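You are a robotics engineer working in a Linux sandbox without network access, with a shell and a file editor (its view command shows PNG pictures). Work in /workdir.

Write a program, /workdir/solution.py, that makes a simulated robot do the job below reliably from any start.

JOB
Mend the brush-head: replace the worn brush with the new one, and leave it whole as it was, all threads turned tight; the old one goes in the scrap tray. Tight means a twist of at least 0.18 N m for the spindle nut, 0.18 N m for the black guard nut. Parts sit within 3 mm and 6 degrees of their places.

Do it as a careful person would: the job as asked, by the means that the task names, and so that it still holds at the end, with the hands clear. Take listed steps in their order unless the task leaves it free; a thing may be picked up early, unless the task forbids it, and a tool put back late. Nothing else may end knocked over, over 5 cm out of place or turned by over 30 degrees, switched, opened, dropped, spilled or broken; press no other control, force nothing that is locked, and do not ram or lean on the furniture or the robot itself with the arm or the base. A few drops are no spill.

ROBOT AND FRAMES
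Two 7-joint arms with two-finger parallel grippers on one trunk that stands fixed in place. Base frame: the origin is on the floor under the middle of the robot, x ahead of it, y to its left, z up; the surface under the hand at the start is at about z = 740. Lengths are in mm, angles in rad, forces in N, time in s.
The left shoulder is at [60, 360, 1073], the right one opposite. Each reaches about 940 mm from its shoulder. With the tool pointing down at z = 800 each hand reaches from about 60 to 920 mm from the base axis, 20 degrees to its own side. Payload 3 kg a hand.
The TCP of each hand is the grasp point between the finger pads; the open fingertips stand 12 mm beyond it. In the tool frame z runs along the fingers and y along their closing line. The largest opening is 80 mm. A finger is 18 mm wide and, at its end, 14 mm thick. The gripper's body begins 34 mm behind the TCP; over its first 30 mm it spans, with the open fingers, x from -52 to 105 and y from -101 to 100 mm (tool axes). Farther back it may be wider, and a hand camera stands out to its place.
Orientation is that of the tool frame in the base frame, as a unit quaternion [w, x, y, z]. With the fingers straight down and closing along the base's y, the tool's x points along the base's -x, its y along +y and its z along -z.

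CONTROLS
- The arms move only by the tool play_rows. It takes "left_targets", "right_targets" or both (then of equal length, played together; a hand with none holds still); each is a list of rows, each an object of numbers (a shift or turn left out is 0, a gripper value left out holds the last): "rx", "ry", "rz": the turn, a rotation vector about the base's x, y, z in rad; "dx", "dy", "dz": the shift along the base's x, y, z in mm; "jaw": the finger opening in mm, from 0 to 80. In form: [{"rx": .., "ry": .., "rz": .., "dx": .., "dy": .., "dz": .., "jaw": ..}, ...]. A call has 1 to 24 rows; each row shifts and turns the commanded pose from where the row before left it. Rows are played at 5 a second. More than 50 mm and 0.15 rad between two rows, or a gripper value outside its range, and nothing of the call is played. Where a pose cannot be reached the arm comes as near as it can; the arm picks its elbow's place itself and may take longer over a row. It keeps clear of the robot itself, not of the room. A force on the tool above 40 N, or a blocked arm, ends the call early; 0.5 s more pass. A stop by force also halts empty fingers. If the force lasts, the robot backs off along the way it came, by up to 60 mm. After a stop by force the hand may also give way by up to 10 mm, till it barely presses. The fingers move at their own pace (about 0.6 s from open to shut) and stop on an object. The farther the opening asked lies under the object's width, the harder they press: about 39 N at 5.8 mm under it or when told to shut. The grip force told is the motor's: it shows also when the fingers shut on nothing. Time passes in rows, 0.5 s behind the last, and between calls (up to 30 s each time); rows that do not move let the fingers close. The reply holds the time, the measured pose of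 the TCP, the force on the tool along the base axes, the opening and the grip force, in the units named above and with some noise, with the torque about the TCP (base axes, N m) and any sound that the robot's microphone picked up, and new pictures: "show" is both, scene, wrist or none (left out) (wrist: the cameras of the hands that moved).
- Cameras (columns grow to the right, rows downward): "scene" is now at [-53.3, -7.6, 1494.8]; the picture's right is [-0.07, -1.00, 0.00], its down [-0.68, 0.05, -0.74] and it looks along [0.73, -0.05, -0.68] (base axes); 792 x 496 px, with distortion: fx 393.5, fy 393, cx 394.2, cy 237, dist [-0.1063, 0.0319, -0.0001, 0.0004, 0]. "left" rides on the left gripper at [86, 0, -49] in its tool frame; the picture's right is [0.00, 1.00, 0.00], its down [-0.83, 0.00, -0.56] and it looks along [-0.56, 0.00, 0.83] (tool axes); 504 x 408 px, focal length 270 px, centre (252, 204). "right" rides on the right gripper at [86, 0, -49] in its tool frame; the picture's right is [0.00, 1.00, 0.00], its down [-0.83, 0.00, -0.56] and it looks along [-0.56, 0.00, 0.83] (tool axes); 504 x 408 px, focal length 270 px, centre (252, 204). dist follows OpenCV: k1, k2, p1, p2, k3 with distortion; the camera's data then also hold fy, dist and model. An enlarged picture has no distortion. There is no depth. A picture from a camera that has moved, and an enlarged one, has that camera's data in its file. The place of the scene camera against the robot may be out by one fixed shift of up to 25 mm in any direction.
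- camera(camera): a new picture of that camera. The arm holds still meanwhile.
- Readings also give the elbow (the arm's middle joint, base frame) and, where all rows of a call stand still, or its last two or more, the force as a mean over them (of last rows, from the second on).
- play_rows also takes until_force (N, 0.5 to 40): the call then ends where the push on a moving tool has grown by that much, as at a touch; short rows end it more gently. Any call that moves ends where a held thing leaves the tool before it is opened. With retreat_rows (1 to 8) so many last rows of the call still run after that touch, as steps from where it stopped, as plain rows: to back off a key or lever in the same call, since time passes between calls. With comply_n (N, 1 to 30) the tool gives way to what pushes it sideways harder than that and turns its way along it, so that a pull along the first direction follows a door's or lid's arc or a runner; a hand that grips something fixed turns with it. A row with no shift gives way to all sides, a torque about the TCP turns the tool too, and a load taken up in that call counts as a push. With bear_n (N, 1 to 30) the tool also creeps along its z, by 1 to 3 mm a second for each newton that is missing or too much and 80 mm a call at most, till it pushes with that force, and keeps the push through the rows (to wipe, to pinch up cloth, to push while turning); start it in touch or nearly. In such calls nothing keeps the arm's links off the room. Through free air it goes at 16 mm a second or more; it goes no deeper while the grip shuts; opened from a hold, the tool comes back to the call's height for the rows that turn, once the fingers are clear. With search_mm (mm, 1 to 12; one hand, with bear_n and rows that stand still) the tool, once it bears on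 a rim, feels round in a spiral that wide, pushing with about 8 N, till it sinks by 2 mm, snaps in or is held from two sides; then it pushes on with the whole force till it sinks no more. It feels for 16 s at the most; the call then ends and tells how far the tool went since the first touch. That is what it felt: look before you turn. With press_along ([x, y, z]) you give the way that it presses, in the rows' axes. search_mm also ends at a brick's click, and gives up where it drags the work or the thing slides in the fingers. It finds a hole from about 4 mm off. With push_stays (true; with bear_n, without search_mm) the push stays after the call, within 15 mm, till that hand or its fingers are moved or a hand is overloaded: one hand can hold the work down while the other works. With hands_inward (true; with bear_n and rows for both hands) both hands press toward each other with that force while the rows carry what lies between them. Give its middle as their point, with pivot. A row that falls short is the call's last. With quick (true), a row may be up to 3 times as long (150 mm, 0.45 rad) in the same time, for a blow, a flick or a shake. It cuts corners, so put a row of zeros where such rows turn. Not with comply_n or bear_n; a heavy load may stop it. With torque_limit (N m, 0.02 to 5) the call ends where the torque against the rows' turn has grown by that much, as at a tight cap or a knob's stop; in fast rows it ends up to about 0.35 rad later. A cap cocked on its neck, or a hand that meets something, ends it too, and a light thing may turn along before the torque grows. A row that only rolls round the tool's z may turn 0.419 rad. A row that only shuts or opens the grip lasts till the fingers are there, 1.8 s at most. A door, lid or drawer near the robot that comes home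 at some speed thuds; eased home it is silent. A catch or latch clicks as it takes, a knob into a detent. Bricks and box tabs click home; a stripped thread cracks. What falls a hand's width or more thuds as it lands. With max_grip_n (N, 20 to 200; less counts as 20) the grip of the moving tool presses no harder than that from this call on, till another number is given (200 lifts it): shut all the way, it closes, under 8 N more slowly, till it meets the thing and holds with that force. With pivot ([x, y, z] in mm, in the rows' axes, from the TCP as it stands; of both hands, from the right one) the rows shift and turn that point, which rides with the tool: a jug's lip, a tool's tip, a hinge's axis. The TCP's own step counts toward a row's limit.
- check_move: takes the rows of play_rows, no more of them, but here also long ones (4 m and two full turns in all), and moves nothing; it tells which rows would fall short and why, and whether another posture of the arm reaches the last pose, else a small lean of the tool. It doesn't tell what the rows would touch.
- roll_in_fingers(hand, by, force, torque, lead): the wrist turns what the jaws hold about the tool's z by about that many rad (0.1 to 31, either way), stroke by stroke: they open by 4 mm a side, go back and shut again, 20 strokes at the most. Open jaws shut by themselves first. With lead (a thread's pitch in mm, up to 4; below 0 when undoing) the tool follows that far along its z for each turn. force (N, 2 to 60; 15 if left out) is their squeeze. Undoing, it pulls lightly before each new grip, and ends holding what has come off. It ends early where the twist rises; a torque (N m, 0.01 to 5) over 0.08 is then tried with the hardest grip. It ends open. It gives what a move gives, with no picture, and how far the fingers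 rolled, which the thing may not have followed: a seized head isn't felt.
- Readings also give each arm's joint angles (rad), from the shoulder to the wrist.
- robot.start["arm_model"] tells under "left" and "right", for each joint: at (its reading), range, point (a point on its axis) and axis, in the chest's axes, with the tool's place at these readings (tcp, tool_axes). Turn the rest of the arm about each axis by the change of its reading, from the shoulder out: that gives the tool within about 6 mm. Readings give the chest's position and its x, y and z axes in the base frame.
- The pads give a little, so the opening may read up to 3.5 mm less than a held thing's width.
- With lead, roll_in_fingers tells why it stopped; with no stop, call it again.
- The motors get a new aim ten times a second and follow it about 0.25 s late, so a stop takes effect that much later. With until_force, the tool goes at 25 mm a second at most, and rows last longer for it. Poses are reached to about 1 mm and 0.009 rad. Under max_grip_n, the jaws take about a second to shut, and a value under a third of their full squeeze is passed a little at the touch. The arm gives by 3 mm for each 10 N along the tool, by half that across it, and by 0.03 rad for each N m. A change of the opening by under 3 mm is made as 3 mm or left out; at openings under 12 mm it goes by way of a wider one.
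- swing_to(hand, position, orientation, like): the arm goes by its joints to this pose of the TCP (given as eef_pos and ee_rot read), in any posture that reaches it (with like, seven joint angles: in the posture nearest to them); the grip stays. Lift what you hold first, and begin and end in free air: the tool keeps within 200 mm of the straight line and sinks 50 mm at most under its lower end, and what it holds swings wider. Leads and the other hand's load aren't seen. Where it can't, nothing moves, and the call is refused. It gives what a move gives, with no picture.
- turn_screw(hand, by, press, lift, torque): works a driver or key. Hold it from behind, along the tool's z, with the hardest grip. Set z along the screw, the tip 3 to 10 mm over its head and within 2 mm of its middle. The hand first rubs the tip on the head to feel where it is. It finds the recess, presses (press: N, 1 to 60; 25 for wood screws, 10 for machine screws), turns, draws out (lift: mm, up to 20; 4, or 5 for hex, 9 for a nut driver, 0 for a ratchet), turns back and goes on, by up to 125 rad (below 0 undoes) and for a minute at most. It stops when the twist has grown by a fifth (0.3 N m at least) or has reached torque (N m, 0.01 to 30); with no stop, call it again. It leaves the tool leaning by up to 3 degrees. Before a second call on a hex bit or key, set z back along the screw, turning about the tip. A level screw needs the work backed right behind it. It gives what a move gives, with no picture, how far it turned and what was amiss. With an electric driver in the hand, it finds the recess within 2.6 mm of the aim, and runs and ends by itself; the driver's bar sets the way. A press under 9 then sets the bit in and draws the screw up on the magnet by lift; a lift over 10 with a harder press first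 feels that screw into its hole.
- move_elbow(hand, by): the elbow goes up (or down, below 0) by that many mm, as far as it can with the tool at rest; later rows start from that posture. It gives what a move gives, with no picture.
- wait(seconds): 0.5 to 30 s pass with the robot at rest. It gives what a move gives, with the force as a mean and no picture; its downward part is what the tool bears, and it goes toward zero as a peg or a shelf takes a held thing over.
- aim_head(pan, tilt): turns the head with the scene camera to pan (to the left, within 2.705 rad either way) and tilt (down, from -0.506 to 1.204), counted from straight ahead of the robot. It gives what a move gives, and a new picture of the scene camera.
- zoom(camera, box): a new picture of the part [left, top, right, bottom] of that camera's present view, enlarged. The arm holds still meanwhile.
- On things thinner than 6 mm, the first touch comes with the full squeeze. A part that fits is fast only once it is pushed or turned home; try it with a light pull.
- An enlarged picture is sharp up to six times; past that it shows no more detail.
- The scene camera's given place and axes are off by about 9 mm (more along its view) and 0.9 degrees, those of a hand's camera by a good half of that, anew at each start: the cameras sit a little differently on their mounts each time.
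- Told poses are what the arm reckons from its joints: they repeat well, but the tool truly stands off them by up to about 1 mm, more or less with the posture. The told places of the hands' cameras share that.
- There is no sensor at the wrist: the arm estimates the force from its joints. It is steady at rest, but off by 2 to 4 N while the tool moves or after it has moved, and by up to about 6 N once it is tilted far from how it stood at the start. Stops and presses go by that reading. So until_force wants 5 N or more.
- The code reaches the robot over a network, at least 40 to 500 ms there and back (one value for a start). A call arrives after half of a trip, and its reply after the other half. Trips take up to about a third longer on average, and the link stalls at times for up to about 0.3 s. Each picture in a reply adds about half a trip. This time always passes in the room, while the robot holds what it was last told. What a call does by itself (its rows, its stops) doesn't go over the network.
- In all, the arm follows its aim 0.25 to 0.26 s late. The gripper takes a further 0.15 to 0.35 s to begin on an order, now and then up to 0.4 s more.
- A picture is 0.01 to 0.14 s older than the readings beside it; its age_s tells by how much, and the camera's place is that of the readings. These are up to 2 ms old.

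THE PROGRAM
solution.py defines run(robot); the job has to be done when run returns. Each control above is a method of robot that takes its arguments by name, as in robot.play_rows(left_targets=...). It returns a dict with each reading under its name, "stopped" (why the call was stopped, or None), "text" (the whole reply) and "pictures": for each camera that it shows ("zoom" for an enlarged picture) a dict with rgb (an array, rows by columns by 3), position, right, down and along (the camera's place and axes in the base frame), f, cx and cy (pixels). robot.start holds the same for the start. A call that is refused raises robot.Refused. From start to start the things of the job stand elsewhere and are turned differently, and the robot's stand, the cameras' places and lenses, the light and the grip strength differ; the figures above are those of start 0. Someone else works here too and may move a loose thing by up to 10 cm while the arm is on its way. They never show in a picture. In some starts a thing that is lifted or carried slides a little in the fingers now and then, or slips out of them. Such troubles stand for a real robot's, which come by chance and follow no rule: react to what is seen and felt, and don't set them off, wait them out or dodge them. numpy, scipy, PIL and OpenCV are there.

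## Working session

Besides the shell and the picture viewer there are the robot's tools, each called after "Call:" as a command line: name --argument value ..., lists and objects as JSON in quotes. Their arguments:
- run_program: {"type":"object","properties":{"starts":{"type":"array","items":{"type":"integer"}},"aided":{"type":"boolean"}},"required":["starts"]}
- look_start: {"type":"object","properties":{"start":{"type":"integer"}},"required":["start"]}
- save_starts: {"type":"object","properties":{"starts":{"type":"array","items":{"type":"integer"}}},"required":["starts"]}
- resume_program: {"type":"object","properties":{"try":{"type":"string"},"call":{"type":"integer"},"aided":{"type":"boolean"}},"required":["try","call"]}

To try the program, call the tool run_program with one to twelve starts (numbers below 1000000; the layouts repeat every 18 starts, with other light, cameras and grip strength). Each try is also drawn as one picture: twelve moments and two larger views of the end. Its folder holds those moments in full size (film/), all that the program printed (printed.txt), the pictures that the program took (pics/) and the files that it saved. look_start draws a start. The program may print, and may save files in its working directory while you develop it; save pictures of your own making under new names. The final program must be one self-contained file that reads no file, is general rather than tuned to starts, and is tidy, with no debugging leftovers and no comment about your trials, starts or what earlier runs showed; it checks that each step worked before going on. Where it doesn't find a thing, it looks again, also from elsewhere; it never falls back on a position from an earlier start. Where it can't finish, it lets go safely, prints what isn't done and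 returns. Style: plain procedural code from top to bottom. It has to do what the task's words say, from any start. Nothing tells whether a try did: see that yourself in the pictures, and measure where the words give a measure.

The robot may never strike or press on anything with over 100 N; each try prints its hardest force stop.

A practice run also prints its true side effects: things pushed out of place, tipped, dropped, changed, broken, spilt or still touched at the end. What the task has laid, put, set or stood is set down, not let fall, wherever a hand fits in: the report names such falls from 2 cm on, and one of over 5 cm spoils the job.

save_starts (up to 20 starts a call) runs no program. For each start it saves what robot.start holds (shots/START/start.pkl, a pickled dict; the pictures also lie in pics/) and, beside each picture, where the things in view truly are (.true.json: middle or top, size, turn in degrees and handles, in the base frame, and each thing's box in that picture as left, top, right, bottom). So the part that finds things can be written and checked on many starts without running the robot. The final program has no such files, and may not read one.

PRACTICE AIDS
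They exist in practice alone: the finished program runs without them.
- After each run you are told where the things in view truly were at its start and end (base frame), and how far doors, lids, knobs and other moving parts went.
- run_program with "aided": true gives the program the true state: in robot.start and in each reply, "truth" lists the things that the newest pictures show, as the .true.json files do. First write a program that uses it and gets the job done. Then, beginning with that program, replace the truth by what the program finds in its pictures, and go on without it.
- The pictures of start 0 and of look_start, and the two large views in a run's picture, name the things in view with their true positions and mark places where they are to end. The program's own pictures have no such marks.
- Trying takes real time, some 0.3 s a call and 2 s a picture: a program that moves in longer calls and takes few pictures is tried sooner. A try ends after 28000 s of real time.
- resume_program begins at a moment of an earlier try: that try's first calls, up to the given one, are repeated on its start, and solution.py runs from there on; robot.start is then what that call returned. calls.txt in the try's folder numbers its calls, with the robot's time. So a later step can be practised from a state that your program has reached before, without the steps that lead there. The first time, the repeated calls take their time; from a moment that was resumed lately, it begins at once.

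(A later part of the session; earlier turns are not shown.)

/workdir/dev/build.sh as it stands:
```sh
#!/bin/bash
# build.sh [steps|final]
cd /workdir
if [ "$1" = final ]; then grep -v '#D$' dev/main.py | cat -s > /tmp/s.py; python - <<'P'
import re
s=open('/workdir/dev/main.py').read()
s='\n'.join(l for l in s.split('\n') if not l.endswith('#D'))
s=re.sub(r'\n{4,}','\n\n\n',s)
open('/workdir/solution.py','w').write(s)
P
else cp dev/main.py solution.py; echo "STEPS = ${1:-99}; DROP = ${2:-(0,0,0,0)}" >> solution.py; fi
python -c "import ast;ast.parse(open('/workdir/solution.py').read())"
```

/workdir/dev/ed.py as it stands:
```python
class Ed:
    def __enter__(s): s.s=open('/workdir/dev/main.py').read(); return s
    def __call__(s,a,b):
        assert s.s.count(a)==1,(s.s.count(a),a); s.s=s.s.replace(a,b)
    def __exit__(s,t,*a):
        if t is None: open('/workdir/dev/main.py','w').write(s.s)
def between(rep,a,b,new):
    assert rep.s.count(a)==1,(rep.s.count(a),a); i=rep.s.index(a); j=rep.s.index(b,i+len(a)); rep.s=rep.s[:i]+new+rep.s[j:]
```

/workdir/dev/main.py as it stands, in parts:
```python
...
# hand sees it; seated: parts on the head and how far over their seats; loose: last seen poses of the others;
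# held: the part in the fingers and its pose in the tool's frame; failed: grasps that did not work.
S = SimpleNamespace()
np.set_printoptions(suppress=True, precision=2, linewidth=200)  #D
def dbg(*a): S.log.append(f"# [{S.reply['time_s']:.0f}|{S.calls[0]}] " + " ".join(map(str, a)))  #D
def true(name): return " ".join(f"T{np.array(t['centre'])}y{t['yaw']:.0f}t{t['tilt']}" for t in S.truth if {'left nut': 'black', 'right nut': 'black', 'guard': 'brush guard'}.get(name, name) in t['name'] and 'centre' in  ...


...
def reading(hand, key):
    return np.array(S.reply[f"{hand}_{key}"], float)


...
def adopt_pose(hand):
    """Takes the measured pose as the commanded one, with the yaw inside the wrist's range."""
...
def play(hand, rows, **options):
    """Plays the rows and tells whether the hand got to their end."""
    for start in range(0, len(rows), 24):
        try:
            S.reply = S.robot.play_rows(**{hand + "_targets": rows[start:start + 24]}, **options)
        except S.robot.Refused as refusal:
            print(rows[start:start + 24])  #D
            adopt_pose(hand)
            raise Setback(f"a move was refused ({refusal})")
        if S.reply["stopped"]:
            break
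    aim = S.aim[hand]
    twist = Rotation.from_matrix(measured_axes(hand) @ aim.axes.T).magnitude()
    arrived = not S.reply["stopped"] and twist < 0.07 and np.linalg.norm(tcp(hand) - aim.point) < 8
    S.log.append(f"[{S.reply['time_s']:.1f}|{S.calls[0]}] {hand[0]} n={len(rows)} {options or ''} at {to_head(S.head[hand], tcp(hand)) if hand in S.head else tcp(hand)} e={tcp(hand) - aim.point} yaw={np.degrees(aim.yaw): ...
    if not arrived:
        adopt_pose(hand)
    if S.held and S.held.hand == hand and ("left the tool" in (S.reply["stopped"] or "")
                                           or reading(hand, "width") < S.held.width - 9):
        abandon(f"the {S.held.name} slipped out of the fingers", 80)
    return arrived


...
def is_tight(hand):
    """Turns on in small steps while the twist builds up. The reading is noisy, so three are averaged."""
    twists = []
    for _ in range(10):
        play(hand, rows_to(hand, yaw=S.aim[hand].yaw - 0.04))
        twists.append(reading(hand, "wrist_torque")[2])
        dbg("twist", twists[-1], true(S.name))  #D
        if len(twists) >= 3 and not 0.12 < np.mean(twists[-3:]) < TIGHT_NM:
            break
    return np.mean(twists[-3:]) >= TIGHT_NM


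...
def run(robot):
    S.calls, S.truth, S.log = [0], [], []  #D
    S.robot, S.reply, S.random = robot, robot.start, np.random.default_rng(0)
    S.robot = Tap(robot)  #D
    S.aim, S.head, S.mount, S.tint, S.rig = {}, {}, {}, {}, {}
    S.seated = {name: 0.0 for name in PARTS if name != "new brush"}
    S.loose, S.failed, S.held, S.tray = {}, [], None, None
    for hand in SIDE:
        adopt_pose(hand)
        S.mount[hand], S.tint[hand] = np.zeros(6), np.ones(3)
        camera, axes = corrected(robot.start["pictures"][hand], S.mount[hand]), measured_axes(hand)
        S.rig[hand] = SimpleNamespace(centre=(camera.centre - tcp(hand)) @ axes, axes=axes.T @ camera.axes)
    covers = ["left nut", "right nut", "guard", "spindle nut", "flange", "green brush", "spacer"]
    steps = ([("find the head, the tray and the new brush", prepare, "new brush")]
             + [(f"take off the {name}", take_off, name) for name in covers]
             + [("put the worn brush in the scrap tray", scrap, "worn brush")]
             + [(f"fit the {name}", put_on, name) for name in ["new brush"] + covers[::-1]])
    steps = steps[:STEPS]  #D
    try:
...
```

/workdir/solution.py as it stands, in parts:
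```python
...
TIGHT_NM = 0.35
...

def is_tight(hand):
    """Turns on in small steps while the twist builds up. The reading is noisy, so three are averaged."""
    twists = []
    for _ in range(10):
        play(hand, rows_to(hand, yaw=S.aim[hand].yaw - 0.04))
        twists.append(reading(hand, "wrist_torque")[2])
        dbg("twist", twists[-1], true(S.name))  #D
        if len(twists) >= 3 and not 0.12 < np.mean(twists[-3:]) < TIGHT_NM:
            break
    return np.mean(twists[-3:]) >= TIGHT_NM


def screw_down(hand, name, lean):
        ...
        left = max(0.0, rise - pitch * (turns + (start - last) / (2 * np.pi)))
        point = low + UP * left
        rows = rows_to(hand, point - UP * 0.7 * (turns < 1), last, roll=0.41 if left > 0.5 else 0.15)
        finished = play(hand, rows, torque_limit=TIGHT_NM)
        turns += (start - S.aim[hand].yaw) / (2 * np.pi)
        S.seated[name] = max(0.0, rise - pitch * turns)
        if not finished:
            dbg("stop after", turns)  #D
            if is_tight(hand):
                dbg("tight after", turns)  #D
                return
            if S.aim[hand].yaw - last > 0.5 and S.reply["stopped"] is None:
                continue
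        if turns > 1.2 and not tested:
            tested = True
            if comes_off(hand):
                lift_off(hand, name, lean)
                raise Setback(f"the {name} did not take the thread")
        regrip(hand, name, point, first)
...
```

```bash
cd /workdir; cat > dev/tz.py <<'EOF'
import re,sys,glob,numpy as np
for d in sorted(glob.glob('/workdir/runs/'+sys.argv[1])):
    try: L=open(d+'/log.txt').read().split('\n')
    except: continue
    for i,l in enumerate(L):
        if 'tight after' in l:
            j=i
            while '] insert ' not in L[j] and 'gripped' not in L[j]: j-=1
            k=i
            while 'stop after' not in L[k]: k-=1
            tz=lambda ls:[float(re.search(r'Tz=(\S+)',x).group(1)) for x in ls if 'Tz=' in x]
            base=tz(L[j:k-1]); tw=tz(L[k-1:i]); after=tz(L[i:i+3])
            g=re.search(r' g=(\S+)',L[i-2]).group(1); w=re.search(r' w=(\S+)',L[i-2]).group(1)
            print(d[-8:],L[k-1].split()[1],l.split()[-1][:4],'g',g,'w',w,'base %5.2f sd %.2f dsd %.2f last %5.2f'%(np.mean(base),np.std(base),np.std(np.diff(base)),base[-1]),'| tw',np.round(np.array(tw)-np.mean(base),2),'| rel',np.round(np.array(after)-np.mean(base),2),'drop %.2f'%(tw[-1]-after[0]))
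EOF
python dev/tz.py '022_*'
```

```text
start200 l 6.03 g 41.0 w 29.1 base  0.06 sd 0.07 dsd 0.07 last -0.02 | tw [-0.17  0.25  0.28  0.29  0.35] | rel [ 0.01 -0.08] drop 0.34
start200 r 6.05 g 41.1 w 25.4 base  0.02 sd 0.07 dsd 0.09 last  0.03 | tw [-0.29  0.44  0.56  0.59] | rel [ 0.12 -0.16] drop 0.47
start200 l 6.05 g 40.6 w 25.4 base -0.00 sd 0.07 dsd 0.09 last -0.05 | tw [-0.24  0.57  0.57  0.39] | rel [0.04 0.07] drop 0.35
start201 l 6.04 g 32.5 w 29.4 base  0.19 sd 0.08 dsd 0.07 last  0.14 | tw [-0.21  0.34  0.52  0.52] | rel [-0.01 -0.03] drop 0.53
start201 r 6.03 g 32.8 w 25.4 base  0.01 sd 0.11 dsd 0.12 last  0.06 | tw [-0.26  0.33  0.38  0.5 ] | rel [0.05 0.09] drop 0.45
start201 l 5.52 g 32.8 w 25.4 base  0.25 sd 0.05 dsd 0.05 last  0.21 | tw [ 0.01  0.06  0.04  0.05  0.12 -0.01  0.01  0.07  0.14  0.05  0.12] | rel [0.09 0.06] drop 0.03
start202 r 6.03 g 36.4 w 29.2 base  0.05 sd 0.07 dsd 0.09 last -0.09 | tw [-0.2   0.34  0.28  0.37] | rel [-0.02 -0.03] drop 0.39
start202 r 6.04 g 36.1 w 25.4 base  0.10 sd 0.08 dsd 0.10 last  0.05 | tw [-0.28  0.46  0.35  0.38] | rel [-0.1  -0.04] drop 0.48
start202 r 6.05 g 35.7 w 25.4 base  0.08 sd 0.07 dsd 0.09 last  0.06 | tw [-0.35  0.43  0.52  0.42] | rel [-0.1  -0.04] drop 0.52
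start203 r 6.06 g 32.9 w 29.2 base -0.07 sd 0.09 dsd 0.10 last  0.03 | tw [-0.21  0.57  0.56  0.49] | rel [ 0.07 -0.06] drop 0.42
start203 r 6.02 g 33.2 w 25.5 base -0.12 sd 0.10 dsd 0.10 last -0.24 | tw [-0.41  0.34  0.39  0.5   0.49  0.51] | rel [-0.08  0.06] drop 0.59
start203 l 6.05 g 32.6 w 25.5 base  0.03 sd 0.05 dsd 0.06 last  0.01 | tw [-0.3   0.46  0.32  0.47] | rel [-0.   -0.04] drop 0.47
start204 r 6.05 g 41.0 w 29.3 base  0.11 sd 0.06 dsd 0.06 last  0.11 | tw [-0.38  0.18  0.24  0.44] | rel [-0.04 -0.13] drop 0.48
start204 r 6.05 g 41.4 w 27.0 base  0.08 sd 0.06 dsd 0.07 last  0.19 | tw [-0.13  0.29  0.41  0.38] | rel [-0.06  0.04] drop 0.44
start204 l 6.04 g 41.3 w 25.5 base  0.09 sd 0.08 dsd 0.09 last  0.13 | tw [-0.13  0.3   0.46  0.49] | rel [0.04 0.08] drop 0.45
start205 l 6.03 g 43.3 w 29.3 base -0.13 sd 0.07 dsd 0.09 last -0.13 | tw [-0.34  0.43  0.43  0.27  0.41  0.57  0.53] | rel [ 0.13 -0.16] drop 0.40
start205 r 6.03 g 42.9 w 25.3 base -0.06 sd 0.13 dsd 0.16 last  0.10 | tw [-0.21  0.59  0.48  0.63] | rel [0.07 0.05] drop 0.56
start205 l 6.03 g 42.8 w 25.3 base -0.18 sd 0.08 dsd 0.09 last -0.16 | tw [-0.27  0.5   0.22  0.53  0.56  0.54] | rel [0.03 0.01] drop 0.51
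start206 r 6.00 g 41.3 w 29.1 base -0.06 sd 0.10 dsd 0.12 last -0.14 | tw [-0.4   0.32  0.44  0.39  0.45] | rel [ 0.01 -0.1 ] drop 0.44
start206 r 6.18 g 41.0 w 25.4 base -0.06 sd 0.08 dsd 0.07 last -0.13 | tw [-0.13  0.34  0.39  0.19  0.4   0.41  0.47] | rel [ 0.01 -0.02] drop 0.46
start206 l 6.12 g 41.2 w 25.3 base -0.06 sd 0.08 dsd 0.08 last  0.21 | tw [-0.35  0.5   0.6   0.42] | rel [0.11 0.09] drop 0.31
start207 r 6.06 g 43.9 w 29.2 base  0.00 sd 0.07 dsd 0.06 last  0.02 | tw [-0.35  0.45  0.56  0.5 ] | rel [-0.03  0.06] drop 0.53
start207 r 6.05 g 44.1 w 25.3 base  0.00 sd 0.07 dsd 0.09 last  0.22 | tw [-0.27  0.41  0.48  0.5 ] | rel [ 0.03 -0.1 ] drop 0.47
start207 l 6.01 g 43.9 w 26.0 base  0.06 sd 0.05 dsd 0.07 last  0.08 | tw [-0.08  0.23  0.4   0.46] | rel [-0.04 -0.04] drop 0.50
start208 l 6.03 g 37.1 w 29.1 base -0.06 sd 0.07 dsd 0.07 last -0.16 | tw [0.02 0.2  0.25 0.4  0.39 0.6 ] | rel [ 0.09 -0.04] drop 0.51
start208 r 6.04 g 37.1 w 25.5 base -0.02 sd 0.06 dsd 0.07 last -0.03 | tw [-0.16  0.43  0.28  0.48] | rel [ 0.05 -0.02] drop 0.43
start208 l 6.05 g 37.0 w 25.5 base -0.06 sd 0.06 dsd 0.06 last -0.12 | tw [-0.22  0.43  0.32  0.35  0.59] | rel [ 0.08 -0.09] drop 0.51
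start209 l 6.05 g 30.0 w 29.2 base -0.11 sd 0.06 dsd 0.07 last -0.14 | tw [-0.06  0.47  0.48  0.51] | rel [ 0.13 -0.01] drop 0.38
start209 r 6.07 g 29.6 w 25.5 base  0.08 sd 0.09 dsd 0.12 last  0.22 | tw [-0.43  0.5   0.51  0.5 ] | rel [ 0.02 -0.21] drop 0.48
start209 l 6.04 g 29.7 w 25.5 base -0.10 sd 0.07 dsd 0.07 last -0.28 | tw [-0.13  0.33  0.48  0.53  0.25  0.54  0.49  0.39] | rel [-0.03  0.03] drop 0.42
start210 l 6.04 g 33.2 w 29.4 base -0.09 sd 0.08 dsd 0.07 last -0.03 | tw [-0.41  0.44  0.45  0.65] | rel [-0.03 -0.04] drop 0.68
start210 l 6.03 g 32.6 w 25.4 base -0.08 sd 0.06 dsd 0.06 last -0.09 | tw [-0.32  0.14  0.17  0.3   0.31  0.33  0.41  0.41  0.53] | rel [ 0.06 -0.07] drop 0.47
start210 l 6.08 g 32.8 w 25.4 base -0.09 sd 0.06 dsd 0.07 last -0.13 | tw [-0.28  0.62  0.54  0.44] | rel [ 0.05 -0.03] drop 0.39
start211 l 6.04 g 44.0 w 29.0 base  0.07 sd 0.09 dsd 0.11 last  0.01 | tw [-0.29  0.11  0.17  0.42  0.53] | rel [ 0.   -0.06] drop 0.53
start211 r 6.04 g 44.1 w 25.5 base  0.11 sd 0.08 dsd 0.07 last  0.12 | tw [-0.22  0.58  0.61  0.57] | rel [ 0.18 -0.17] drop 0.39
start211 l 6.07 g 44.3 w 25.5 base  0.13 sd 0.10 dsd 0.12 last  0.23 | tw [-0.36  0.49  0.57  0.5 ] | rel [-0.04  0.01] drop 0.54
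```

```bash
cd /workdir; for s in 205 206 200; do echo == $s; awk '/===== put_on spindle nut/{f=1} f' runs/022_start$s/log.txt | grep '^#' | grep -E "in hand|insert .* (0|1.4) 9|SETBACK|set down|=====|insert .* 0 6" | sed -E 's/\. / /g; s/  +/ /g; s/\[ /[/g' | cut -c1-110; done
```

```text
== 205
# [661|366] ===== put_on spindle nut
# [680|378] in hand spindle nut 0.63 [0.74 0.12 0 ] 29.3 [423.4 122.2 753.6]
# [683|380] in hand spindle nut 0.43 [-5.15 0.07 0 ] 29.0 [626.8 71 950.2]
# [683|380] SETBACK the spindle nut has shifted in the fingers
# [694|387] set down spindle nut [0.19 -0.98 3.35] 
# [737|414] in hand spindle nut 0.64 [0.77 0.13 0 ] 29.3 [422.7 122.3 753.7]
# [741|416] in hand spindle nut 0.63 [0.62 0.07 0 ] 29.3 [626.5 72.8 950.7]
# [745|419] insert spindle nut 0 6 [-0.99 0.29 3.55] [-2.8 0.5 -3.2]
# [746|420] insert spindle nut 0 9 [-0.99 0.29 3.55] [-2.5 0.7 -3.3]
# [751|424] insert spindle nut 1.4 9 [2.31 -0.11 6.55] [-0.5 3.2 -1.5]
# [756|428] insert spindle nut 1.4 9 [-0.89 0.59 3.45] [-4.9 1.8 2.8]
# [760|432] insert spindle nut 1.4 9 [-0.29 1.29 3.55] [-2.9 2 -1.2]
# [765|436] insert spindle nut 1.4 9 [-0.79 -0.01 3.45] [-1.9 1.9 -0.1]
# [769|440] insert spindle nut 1.4 9 [-0.59 -0.81 3.45] [-0.8 2.9 0.1]
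# [774|444] insert spindle nut 1.4 9 [0.41 -0.81 5.65] [0 2 -1.2]
# [820|484] SETBACK the spindle nut does not go over its shaft
# [828|488] set down spindle nut [-0.62 -0.39 2.35] 
# [869|515] in hand spindle nut 0.63 [-0.24 0.06 0 ] 29.3 [422.6 120.7 753.7]
# [873|517] in hand spindle nut 0.61 [0.04 0.18 0 ] 29.3 [627.9 71.8 951.2]
# [878|520] insert spindle nut 0 6 [-0.39 0.08 1.65] [-3.2 4.7 0.6]
# [979|571] ===== put_on guard
# [992|581] in hand guard 0.56 [0.61 1.19 0 ] 47.7 [346.7 73.5 753.2]
# [996|583] in hand guard 0.48 [0.47 1.28 0 ] 47.7 [626.8 72.1 952.5]
# [1001|586] insert guard 0 6 [-0.75 -0.47 0.25] [-1.1 1.7 -0.3]
# [1004|589] ===== put_on right nut
# [1024|601] in hand right nut 0.57 [-1.61 -0.17 0 ] 25.3 [410.3 -61.9 754.5]
# [1028|603] in hand right nut 0.58 [-1.12 -0.16 0 ] 25.3 [626.6 -6.4 950.3]
# [1034|606] insert right nut 0 6 [-0.38 0.01 4.42] [-0.6 -1.5 0.6]
# [1035|607] insert right nut 0 9 [-0.38 0.01 4.42] [-0.1 -1.7 0.5]
# [1040|611] insert right nut 1.4 9 [1.12 0.21 6.92] [-1.8 -0.9 -1.6]
# [1044|615] insert right nut 1.4 9 [1.12 0.51 6.72] [-1.7 -0.6 -2.1]
# [1048|619] insert right nut 1.4 9 [-0.38 1.01 6.22] [-2 -2.8 -0.6]
# [1053|623] insert right nut 1.4 9 [-1.08 0.51 4.72] [-1.7 -1.2 0.5]
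# [1058|627] insert right nut 1.4 9 [-0.68 -0.49 4.72] [-2.6 -2.6 0 ]
# [1062|631] insert right nut 1.4 9 [-0.28 -0.59 6.72] [-1.5 1.7 -1.5]
# [1108|671] SETBACK the right nut does not go over its shaft
# [1117|676] set down right nut [-0.51 0.08 4.92] 
# [1156|701] in hand right nut 0.66 [1.22 -0.03 0 ] 25.3 [410.8 -63 753.7]
# [1160|703] in hand right nut 0.48 [-3.41 -0.14 0 ] 25.3 [626.3 -6.7 949.4]
# [1160|703] SETBACK the right nut has shifted in the fingers
# [1167|707] set down right nut [-0.14 0.14 2.12] 
# [1207|732] in hand right nut 0.63 [0.85 -0.09 0 ] 25.3 [410.9 -63.3 753.4]
# [1211|734] in hand right nut 0.6 [0.91 0.04 0 ] 25.3 [626.2 -7.3 948.9]
# [1217|737] insert right nut 0 6 [0.02 -0.13 0.12] [-0.9 -0.5 3.2]
# [1317|787] ===== put_on left nut
# [1340|802] in hand left nut 0.61 [0.45 -0.11 0 ] 25.3 [420.5 202.7 754.5]
# [1344|804] in hand left nut 0.56 [0.24 0.08 0 ] 25.3 [627.5 148.7 950.2]
# [1349|807] insert left nut 0 6 [-0.91 -0.57 0.35] [-1 2 -0.8]
== 206
# [647|372] ===== put_on spindle nut
# [663|383] in hand spindle nut 0.62 [-0.49 0.04 0 ] 29.1 [432.6 -4.1 754.2]
# [667|385] in hand spindle nut 0.62 [-0.12 0.02 0 ] 29.1 [633.8 -65.8 950.6]
# [673|388] insert spindle nut 0 6 [0.1 -0.11 1 ] [0.5 0.9 0.3]
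# [774|441] ===== put_on guard
# [789|451] in hand guard 0.62 [0.19 0.34 0 ] 47.8 [353.3 -49.1 753.7]
# [793|453] in hand guard 0.47 [0.17 0.16 0 ] 47.8 [632.9 -66.1 952.1]
# [798|456] insert guard 0 6 [0.04 0.22 0.7 ] [0.4 -1 1 ]
# [800|459] ===== put_on right nut
# [816|470] in hand right nut 0.62 [0.28 0.08 0 ] 25.4 [407.8 -185.6 753.8]
# [820|472] in hand right nut 0.6 [0.34 -0 0 ] 25.4 [628 -144.4 950.2]
# [825|475] insert right nut 0 6 [-0.23 0.24 5.6 ] [-0.4 -0.3 1.3]
# [826|476] insert right nut 0 9 [-0.23 0.04 5.2 ] [-1 0.6 2 ]
# [830|480] insert right nut 1.4 9 [0.87 0.24 5.7 ] [-0.1 -0.1 1 ]
# [835|484] insert right nut 1.4 9 [1.57 1.84 6.4 ] [-1.1 0.3 1.5]
# [839|488] insert right nut 1.4 9 [-0.83 0.04 3.6 ] [1.7 -0.6 0.4]
# [844|492] insert right nut 1.4 9 [-1.23 0.44 3.8 ] [0.7 -0.7 -0.4]
# [848|496] insert right nut 1.4 9 [-1.13 -0.56 3.4 ] [-0.3 0 -0.7]
# [852|500] insert right nut 1.4 9 [1.07 -1.66 6.5 ] [0.7 -1 1.1]
# [896|540] SETBACK the right nut does not go over its shaft
# [905|545] set down right nut [-0.39 -0.68 4.3 ] 
# [942|570] in hand right nut 0.62 [0.01 0.06 0 ] 25.3 [409.8 -188.5 754.2]
# [946|572] in hand right nut 0.58 [-0.09 0.21 0 ] 25.3 [628.3 -144.2 950.6]
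# [952|575] insert right nut 0 6 [-0.29 -0.18 0.4 ] [0.5 1.6 -2.1]
# [1045|621] ===== put_on left nut
# [1068|636] in hand left nut 0.58 [-0.3 0 0 ] 25.3 [435.7 75.5 754.2]
# [1072|638] in hand left nut 0.55 [0.05 -0 0 ] 25.3 [637.5 10.4 950.4]
# [1076|641] insert left nut 0 6 [1.01 -0.41 3.17] [-0.6 1 0 ]
# [1077|642] insert left nut 0 9 [-0.09 0.09 0.57] [-2.5 1.3 -4.1]
== 200
# [680|369] ===== put_on spindle nut
# [699|380] in hand spindle nut 0.64 [-1.52 -0.07 0 ] 29.1 [419.8 55.5 755.5]
# [703|382] in hand spindle nut 0.47 [-6.72 -0.01 0 ] 29.1 [626.2 9.2 951.7]
# [703|382] SETBACK the spindle nut has shifted in the fingers
# [712|387] set down spindle nut [-0.21 -0.3 3.68] 
# [756|414] in hand spindle nut 0.65 [-0.97 -0.04 0 ] 29.1 [420.5 55.4 755.3]
# [760|416] in hand spindle nut 0.62 [-0.92 -0.12 0 ] 29.1 [626.4 8.8 952.1]
# [765|419] insert spindle nut 0 6 [-0.18 -0.18 0.68] [-0.1 -0.1 1.5]
# [862|464] ===== put_on guard
# [876|474] in hand guard 0.57 [0.23 0.34 0 ] 47.8 [347.1 3.5 754.5]
# [880|476] in hand guard 0.55 [0.27 0.68 0 ] 47.8 [626.6 8.8 953.7]
# [885|479] insert guard 0 6 [-0.47 -0.07 2.98] [-0.1 0.8 1.5]
# [886|480] insert guard 0 9 [-0.37 -0.07 2.98] [-0.4 0.2 2.1]
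# [891|484] insert guard 1.4 9 [0.83 -0.37 2.88] [-1.9 -0.8 1 ]
# [896|488] insert guard 1.4 9 [0.43 0.93 2.88] [-1.1 0.3 1.3]
# [901|492] insert guard 1.4 9 [0.03 1.63 2.88] [0.9 1.4 0.5]
# [906|496] insert guard 1.4 9 [-0.57 0.03 2.78] [0.7 0.8 1.4]
# [911|500] insert guard 1.4 9 [-0.57 -0.37 2.98] [1.6 1 0.9]
# [915|504] insert guard 1.4 9 [0.53 -0.17 2.88] [0 4.4 0 ]
# [927|515] ===== put_on right nut
# [948|527] in hand right nut 0.66 [0.84 0 0 ] 25.2 [415.8 -129.2 754.2]
# [952|529] in hand right nut 0.61 [0.73 -0.2 0 ] 25.2 [628.4 -67.6 950.4]
# [958|532] insert right nut 0 6 [0.06 0.58 -0.28] [-0.6 -0.9 -0.2]
# [1052|575] ===== put_on left nut
# [1074|587] in hand left nut 0.59 [-2.92 0.04 0 ] 25.2 [419.3 133.8 756.1]
# [1078|589] in hand left nut 0.56 [-2.68 0.09 0 ] 25.2 [625.9 86.6 952.5]
# [1082|592] insert left nut 0 6 [0.76 -0.57 2.98] [1.2 0.1 1.7]
# [1084|593] insert left nut 0 9 [-0.24 -0.17 0.78] [-2.2 1.3 9.3]
```

```bash
cd /workdir; for d in runs/022_start2* runs/021_start*; do grep -B2 "tight after" $d/log.txt | grep '^\[' | sed -E 's/\. / /g; s/  +/ /g; s/\[ /[/g' | sed -E 's/.* at (\[[^]]*\]).*F=(\[[^]]*\]).*/\1 F\2/' | tr '\n' ' '; echo; done; for d in runs/022_start2*; do grep "torque_limit" $d/log.txt | grep -v stopped | sed -E 's/.* e=\[([^]]*)\].*/\1/' | awk '{printf "%.1f ", $3}'; echo; done
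```

```text
[-0.08 0.22 139.48] F[0.8 0.6 1 ] [77.2 0.07 163.52] F[-0.5 -0.3 -0.8] [-78 -0.47 162.68] F[0.1 -0.1 0.8] 
[-0.04 0.07 138.86] F[2.3 0.3 0.6] [78.35 1.05 163.1 ] F[-2.1 -1.4 0.6] [-78.16 -0.64 163.36] F[1.7 1.8 1.1] 
[-0.17 0.11 139.91] F[0.8 -2.2 0.1] [77.83 0.04 162.81] F[-2 -1.1 0.8] [-77.67 0.8 162.51] F[0.8 -0.2 0.4] 
[-0.63 -0.92 138.95] F[1.7 0.9 1.4] [77.79 -0.34 164.25] F[0.1 0.2 -0.1] [-77.77 -0.28 162.5 ] F[2 -2.5 1.4] 
[-0.46 -0.26 138.84] F[3 -0.9 -1.9] [77.9 -0.27 162.44] F[1.7 0.1 0 ] [-78.3 0.21 163.23] F[0.8 1.9 1.4] 
[-0.5 0.07 138.25] F[-1.5 1.8 -1.8] [78.4 -0.29 164.72] F[-0.4 -1.6 0.4] [-78.01 -0.54 164.15] F[-0.4 0.3 0.1] 
[0.49 -0.08 139 ] F[0.4 -0.7 0.2] [77.91 -0.47 163.8 ] F[-0.5 0 1 ] [-77.84 0.93 164.37] F[0.5 0.5 0.6] 
[-0.12 -1.21 138.29] F[-3.2 -1.1 2.9] [77.94 -0.51 162.99] F[-1.5 -0.1 1.4] [-78.45 0.24 164.31] F[2.6 0.8 -0.1] 
[-0.14 -0.15 140 ] F[-2.9 0.6 0.2] [77.88 -0.07 162.58] F[-0.4 1 -1 ] [-78.33 0.14 163.1 ] F[-2.2 0.5 0.6] 
[-0.54 0.48 138.95] F[0.4 -0.6 0 ] [78.57 -1.52 167.18] F[0.3 -1.4 0.1] [-77.81 -0.46 162.15] F[1.3 0 0.4] 
[-0.4 2.31 138.02] F[-1.5 1.5 1.6] [78.13 0.58 163.12] F[0.2 -0.4 2.5] [-77.95 0.64 163.12] F[0.6 -0.1 0.9] 
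[0.28 -0.15 139.12] F[0 1.1 0 ] [78.04 -0.31 163.22] F[-0.8 0.8 1.5] [-77.8 -0.33 162.82] F[-1.4 -1.1 -0.2] 
[0.33 -0 139.02] F[-0.6 -0.3 -1.4] [78.24 -0.76 165.12] F[-2.5 -1.9 -1.8] [-77.72 -0.3 162.85] F[-0.5 0.5 1.4] 
[-0.24 0.51 139.17] F[1.6 -2.3 0.5] [77.88 -0.2 162.3 ] F[-0.3 -1.9 1.5] [-77.45 -0.42 164.67] F[1.4 -1.5 0.8] 
[0.25 -0.01 137.39] F[-0.4 -1.6 0.2] [76.42 -0.12 170.13] F[1.6 -1.1 -0.1] [-78.49 -1.02 162.89] F[-1.6 -0.4 0.9] 

[0.33 0.3 138.69] F[-1.9 -1.6 0.5] [78.7 -1.49 164.19] F[0.2 -1.3 1.3] [-78.31 -0.35 162.39] F[-2.6 0 2.3] 
[0.14 0.32 139.38] F[-4.3 0.4 -0.6] [78.24 0.41 162.71] F[0.2 0.9 0.9] [-77.79 0.1 162.68] F[-1.5 1 -1.4] 

[0.16 -0.22 138.71] F[-1.2 -1.9 1.8] [77.98 0.15 165.01] F[-2 -0.3 3.1] [-78.52 -1.15 163.04] F[0.3 0.9 2.7] 
[0 -1.4 137.51] F[1.4 0.1 -0.5] [78.08 -0.49 162.81] F[0.7 0.4 2.5] [-78.01 -0.21 162.51] F[0.8 -2.3 -1.3] 
[-0.69 0.2 138.23] F[-0.3 -0.6 2.6] [77.83 -0.83 162.66] F[-0.8 -0.3 -0.1] [-78.3 0.08 163.53] F[0.3 -3 0.8] 

[0.07 1.61 139.36] F[-1.7 2.4 1.1] [78.16 -0.43 163.16] F[-0.9 1.2 0.6] [-77.87 0.37 162.36] F[2.2 -1.2 -0.5] 
1.3 1.1 0.7 0.0 -0.0 -0.2 -0.1 0.3 0.7 1.0 0.6 0.3 -0.1 -1.1 -1.1 -1.1 1.8 1.4 0.8 0.2 -0.1 -0.1 -1.1 -1.8 
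1.0 0.7 0.2 0.2 -0.5 -1.0 -1.0 -0.7 0.8 0.5 0.7 -0.3 -0.1 -0.8 -1.1 -1.7 0.7 -0.3 -0.1 -1.0 -1.4 -1.6 -1.4 
1.6 0.6 1.0 -0.0 0.1 0.1 0.2 0.2 1.4 0.8 0.2 -0.3 -0.5 -0.9 -1.1 -1.8 1.2 0.3 -0.1 -1.0 -1.3 -1.3 -2.3 -2.1 
1.4 0.4 0.5 -0.2 -0.4 -0.8 -0.7 0.2 2.4 0.1 -0.0 -0.6 -1.1 0.3 -0.1 1.3 0.8 -0.0 -0.6 -1.1 -1.2 -1.8 -1.9 
1.0 0.7 0.5 0.1 -0.7 -1.0 -0.9 -1.0 1.4 0.8 0.8 -0.4 -1.0 -1.1 -1.9 -1.6 0.2 0.7 0.3 0.0 -0.4 -1.0 -1.1 -1.9 
1.0 1.3 0.7 0.8 0.8 0.3 -0.1 0.7 0.5 1.3 0.8 -0.1 -0.6 -0.3 -1.2 -1.6 1.1 0.1 0.1 -0.5 -1.2 -2.0 -0.8 -0.9 
1.7 0.7 0.5 -0.1 0.0 -0.2 -0.6 -0.0 1.1 2.0 1.6 1.0 0.7 -0.0 -0.3 -1.0 1.6 2.0 2.1 1.3 1.2 0.2 0.4 -0.4 
2.1 0.3 -0.1 0.2 -0.2 -0.5 -0.8 -0.5 1.6 0.4 0.5 0.2 -0.7 -0.8 -1.4 -1.3 1.4 1.0 0.3 0.0 -0.9 -0.7 -1.7 
1.7 1.8 1.4 1.2 0.5 0.6 0.1 0.4 0.7 1.5 0.9 0.2 -0.4 -0.5 -1.5 -1.3 2.0 1.3 1.1 0.3 0.1 -0.7 -0.9 -1.5 
1.2 0.6 0.2 0.1 -0.1 -0.3 -0.3 -0.3 1.1 1.2 0.5 -1.4 -0.6 0.3 0.4 0.5 0.3 0.9 1.6 -0.4 0.4 0.6 0.9 1.8 1.4 1.3 0.7 -0.3 -0.5 -1.1 -1.2 -2.2 -1.6 
1.4 1.1 1.3 -0.8 -0.1 -1.4 -1.1 -1.0 0.7 1.1 0.9 0.5 -0.1 -0.5 -1.2 -1.1 0.7 1.0 0.8 0.1 -0.0 -0.8 -1.4 -1.1 
1.2 0.4 0.3 -0.1 0.4 0.3 -0.2 -0.2 0.3 0.7 0.3 -0.1 -0.4 -1.0 -1.3 -1.6 0.6 1.1 0.7 0.6 -0.2 -0.5 -1.2 -1.3 
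```

```bash
cd /workdir/dev; cat > /tmp/e1.py <<'EOF'
from ed import *
with Ed() as rep:
    rep('''    if not arrived:
        adopt_pose(hand)
    if S.held and''', '''    if not arrived:
        adopt_pose(hand)
    elif reading(hand, "finger_force") < 5 and abs(aim.lean) < 0.3:
        S.idle_twists[hand].append(reading(hand, "wrist_torque")[2])
    if S.held and''')
    rep('''    """Turns on in small steps while the twist builds up. The reading is noisy, so three are averaged."""
    twists = []
''', '''    """Turns on in small steps while the twist builds up, and tells whether it got high enough.

    The reading is noisy and has an offset, so three are averaged and counted from what the empty hand reads.
    """
    twists, offset = [], np.median(S.idle_twists[hand][-16:])
''')
    rep('''twists.append(reading(hand, "wrist_torque")[2])
        dbg("twist", twists[-1], true(S.name))''', '''twists.append(reading(hand, "wrist_torque")[2] - offset)
        dbg("twist", round(twists[-1], 2), true(S.name))''')
    rep('''# held: the part in the fingers and its pose in the tool's frame; failed: grasps that did not work.
''', '''# held: the part in the fingers and its pose in the tool's frame; failed: grasps that did not work;
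# idle_twists: each hand's torque readings while it was empty.
''')
    rep('''    S.aim, S.head, S.mount, S.tint, S.rig = {}, {}, {}, {}, {}
''', '''    S.aim, S.head, S.mount, S.tint, S.rig, S.idle_twists = {}, {}, {}, {}, {}, {}
''')
    rep('''        S.mount[hand], S.tint[hand] = np.zeros(6), np.ones(3)
''', '''        S.mount[hand], S.tint[hand], S.idle_twists[hand] = np.zeros(6), np.ones(3), []
''')
EOF
PYTHONPATH=. python /tmp/e1.py
cat > /tmp/chk.py <<'EOF'
import re,sys,glob,numpy as np
# offline check of the baseline estimator: median of last 16 empty-hand readings vs mean of stroke readings and post-release
E=[]
for d in sorted(glob.glob('/workdir/runs/02[12]_*')):
    try: L=open(d+'/log.txt').read().split('\n')
    except: continue
    idle={'l':[],'r':[]}
    for i,l in enumerate(L):
        if l.startswith('['):
            h=l.split()[1]; g=float(re.search(r' g=(\S+)',l).group(1)); lean=float(re.search(r'lean=(\S+)',l).group(1)); tz=float(re.search(r'Tz=(\S+)',l).group(1))
            if g<5 and abs(lean)<17 and 'stopped' not in l: idle[h].append(tz)
        if 'tight after' in l:
            k=i
            while 'stop after' not in L[k]: k-=1
            tzs=lambda ls:[float(re.search(r'Tz=(\S+)',x).group(1)) for x in ls if 'Tz=' in x]
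            off=np.median(idle[h][-16:]); after=tzs(L[i:i+3]); E.append(np.mean(after)-off)
            print(d[-11:],h,l.split()[-1][:4],'off %.2f'%off,'twist %.2f'%(np.mean(tzs(L[k:i])[-3:])-off), end=' | ')
    print()
print(np.mean(E),np.std(E))
EOF
python /tmp/chk.py
```

```text
/021_start0 r 6.06 off -0.01 twist 0.40 | /021_start0 r 6.26 off 0.03 twist 0.56 | /021_start0 l 6.05 off 0.08 twist 0.33 | 
021_start10 l 6.05 off 0.00 twist 0.55 | 021_start10 r 6.08 off 0.11 twist 0.54 | 021_start10 l 6.06 off 0.01 twist 0.36 | 
021_start11 l 6.06 off 0.01 twist 0.50 | 021_start11 r 6.04 off 0.17 twist 0.35 | 021_start11 l 6.14 off 0.10 twist 0.30 | 

021_start14 r 6.05 off 0.01 twist 0.38 | 021_start14 r 6.03 off 0.04 twist 0.31 | 021_start14 l 6.02 off -0.08 twist 0.45 | 
/021_start2 l 6.05 off -0.01 twist 0.43 | /021_start2 r 6.05 off 0.05 twist 0.39 | /021_start2 l 6.02 off 0.04 twist 0.31 | 

/021_start5 r 6.82 off 0.28 twist 0.36 | /021_start5 r 5.95 off 0.26 twist 0.18 | /021_start5 l 6.06 off 0.00 twist 0.60 | 
/021_start6 r 6.04 off 0.01 twist 0.40 | /021_start6 r 6.06 off 0.03 twist 0.51 | /021_start6 l 6.04 off -0.02 twist 0.43 | 
/021_start7 l 6.04 off -0.01 twist 0.38 | /021_start7 r 6.04 off -0.07 twist 0.42 | /021_start7 l 6.03 off -0.03 twist 0.42 | 

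/021_start9 r 6.08 off -0.07 twist 0.49 | /021_start9 r 6.06 off 0.03 twist 0.36 | /021_start9 l 6.07 off -0.03 twist 0.43 | 
22_start200 l 6.03 off 0.04 twist 0.33 | 22_start200 r 6.05 off 0.05 twist 0.50 | 22_start200 l 6.05 off 0.01 twist 0.49 | 
22_start201 l 6.04 off 0.20 twist 0.45 | 22_start201 r 6.03 off 0.05 twist 0.36 | 22_start201 l 5.52 off 0.25 twist 0.10 | 
22_start202 r 6.03 off 0.04 twist 0.34 | 22_start202 r 6.04 off 0.10 twist 0.40 | 22_start202 r 6.05 off 0.08 twist 0.46 | 
22_start203 r 6.06 off -0.06 twist 0.53 | 22_start203 r 6.02 off -0.14 twist 0.52 | 22_start203 l 6.05 off 0.01 twist 0.43 | 
22_start204 r 6.05 off 0.12 twist 0.27 | 22_start204 r 6.05 off 0.11 twist 0.33 | 22_start204 l 6.04 off 0.10 twist 0.41 | 
22_start205 l 6.03 off -0.15 twist 0.52 | 22_start205 r 6.03 off -0.09 twist 0.59 | 22_start205 l 6.03 off -0.15 twist 0.52 | 
22_start206 r 6.00 off -0.08 twist 0.45 | 22_start206 r 6.18 off -0.07 twist 0.43 | 22_start206 l 6.12 off -0.06 twist 0.51 | 
22_start207 r 6.06 off 0.03 twist 0.48 | 22_start207 r 6.05 off -0.01 twist 0.47 | 22_start207 l 6.01 off 0.07 twist 0.36 | 
22_start208 l 6.03 off -0.08 twist 0.49 | 22_start208 r 6.04 off 0.01 twist 0.37 | 22_start208 l 6.05 off -0.05 twist 0.41 | 
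22_start209 l 6.05 off -0.11 twist 0.49 | 22_start209 r 6.07 off 0.04 twist 0.54 | 22_start209 l 6.04 off -0.08 twist 0.45 | 
22_start210 l 6.04 off -0.09 twist 0.51 | 22_start210 l 6.03 off -0.07 twist 0.44 | 22_start210 l 6.08 off -0.06 twist 0.50 | 
22_start211 l 6.04 off 0.06 twist 0.38 | 22_start211 r 6.04 off 0.12 twist 0.57 | 22_start211 l 6.07 off 0.11 twist 0.54 | 
-0.007063492063492066 0.051189307234099986
```

```bash
cd /workdir/dev; cat > /tmp/e1.py <<'EOF'
from ed import *
with Ed() as rep:
    rep('''def is_tight(hand):
    """Turns on in small steps while the twist builds up, and tells whether it got high enough.
''', '''def tighten(hand):
    """Turns on in small steps while the twist builds up, and returns the twist reached.
''')
    rep('''    return np.mean(twists[-3:]) >= TIGHT_NM
''', '''    return np.mean(twists[-3:])
''')
    rep('''            if is_tight(hand):
                dbg("tight after", turns)  #D
''', '''            twist = tighten(hand)
            if twist >= TIGHT_NM:
                dbg("tight after", turns)  #D
                print(f"The {name} is tight: {twist:.2f} N m after {turns:.2f} turns.")
''')
EOF
PYTHONPATH=. python /tmp/e1.py; ./build.sh 99; cd ..; sed -n '/^def tighten/,/^# ----.*steps/p' solution.py
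```

```text
def tighten(hand):
    """Turns on in small steps while the twist builds up, and returns the twist reached.

    The reading is noisy and has an offset, so three are averaged and counted from what the empty hand reads.
    """
    twists, offset = [], np.median(S.idle_twists[hand][-16:])
    for _ in range(10):
        play(hand, rows_to(hand, yaw=S.aim[hand].yaw - 0.04))
        twists.append(reading(hand, "wrist_torque")[2] - offset)
        dbg("twist", round(twists[-1], 2), true(S.name))  #D
        if len(twists) >= 3 and not 0.12 < np.mean(twists[-3:]) < TIGHT_NM:
            break
    return np.mean(twists[-3:])


def screw_down(hand, name, lean):
    """Turns the gripped nut, which rests on its thread, clockwise until it is tight."""
    pitch, free = PARTS[name].thread
    last, first = stroke_ends(hand, name, lean)
    low = np.r_[S.aim[hand].point[:2], grip_point(name, seat(hand, name), lean)[2]]
    play(hand, rows_to(hand, S.aim[hand].point - UP))
    rise, turns, tested = S.seated[name], 0.0, False
    for _ in range(50 if lean else 22):
        start = S.aim[hand].yaw
        left = max(0.0, rise - pitch * (turns + (start - last) / (2 * np.pi)))
        point = low + UP * left
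        rows = rows_to(hand, point - UP * 0.7 * (turns < 1), last, roll=0.41 if left > 0.5 else 0.15)
        finished = play(hand, rows, torque_limit=TIGHT_NM)
        turns += (start - S.aim[hand].yaw) / (2 * np.pi)
        S.seated[name] = max(0.0, rise - pitch * turns)
        if not finished:
            dbg("stop after", turns)  #D
            twist = tighten(hand)
            if twist >= TIGHT_NM:
                dbg("tight after", turns)  #D
                print(f"The {name} is tight: {twist:.2f} N m after {turns:.2f} turns.")
                return
            if S.aim[hand].yaw - last > 0.5 and S.reply["stopped"] is None:
                continue
        if turns > 1.2 and not tested:
            tested = True
            if comes_off(hand):
                lift_off(hand, name, lean)
                raise Setback(f"the {name} did not take the thread")
        regrip(hand, name, point, first)
    raise Setback(f"the {name} does not get tight")


# ---------------------------------------------------------------- steps of the job
```

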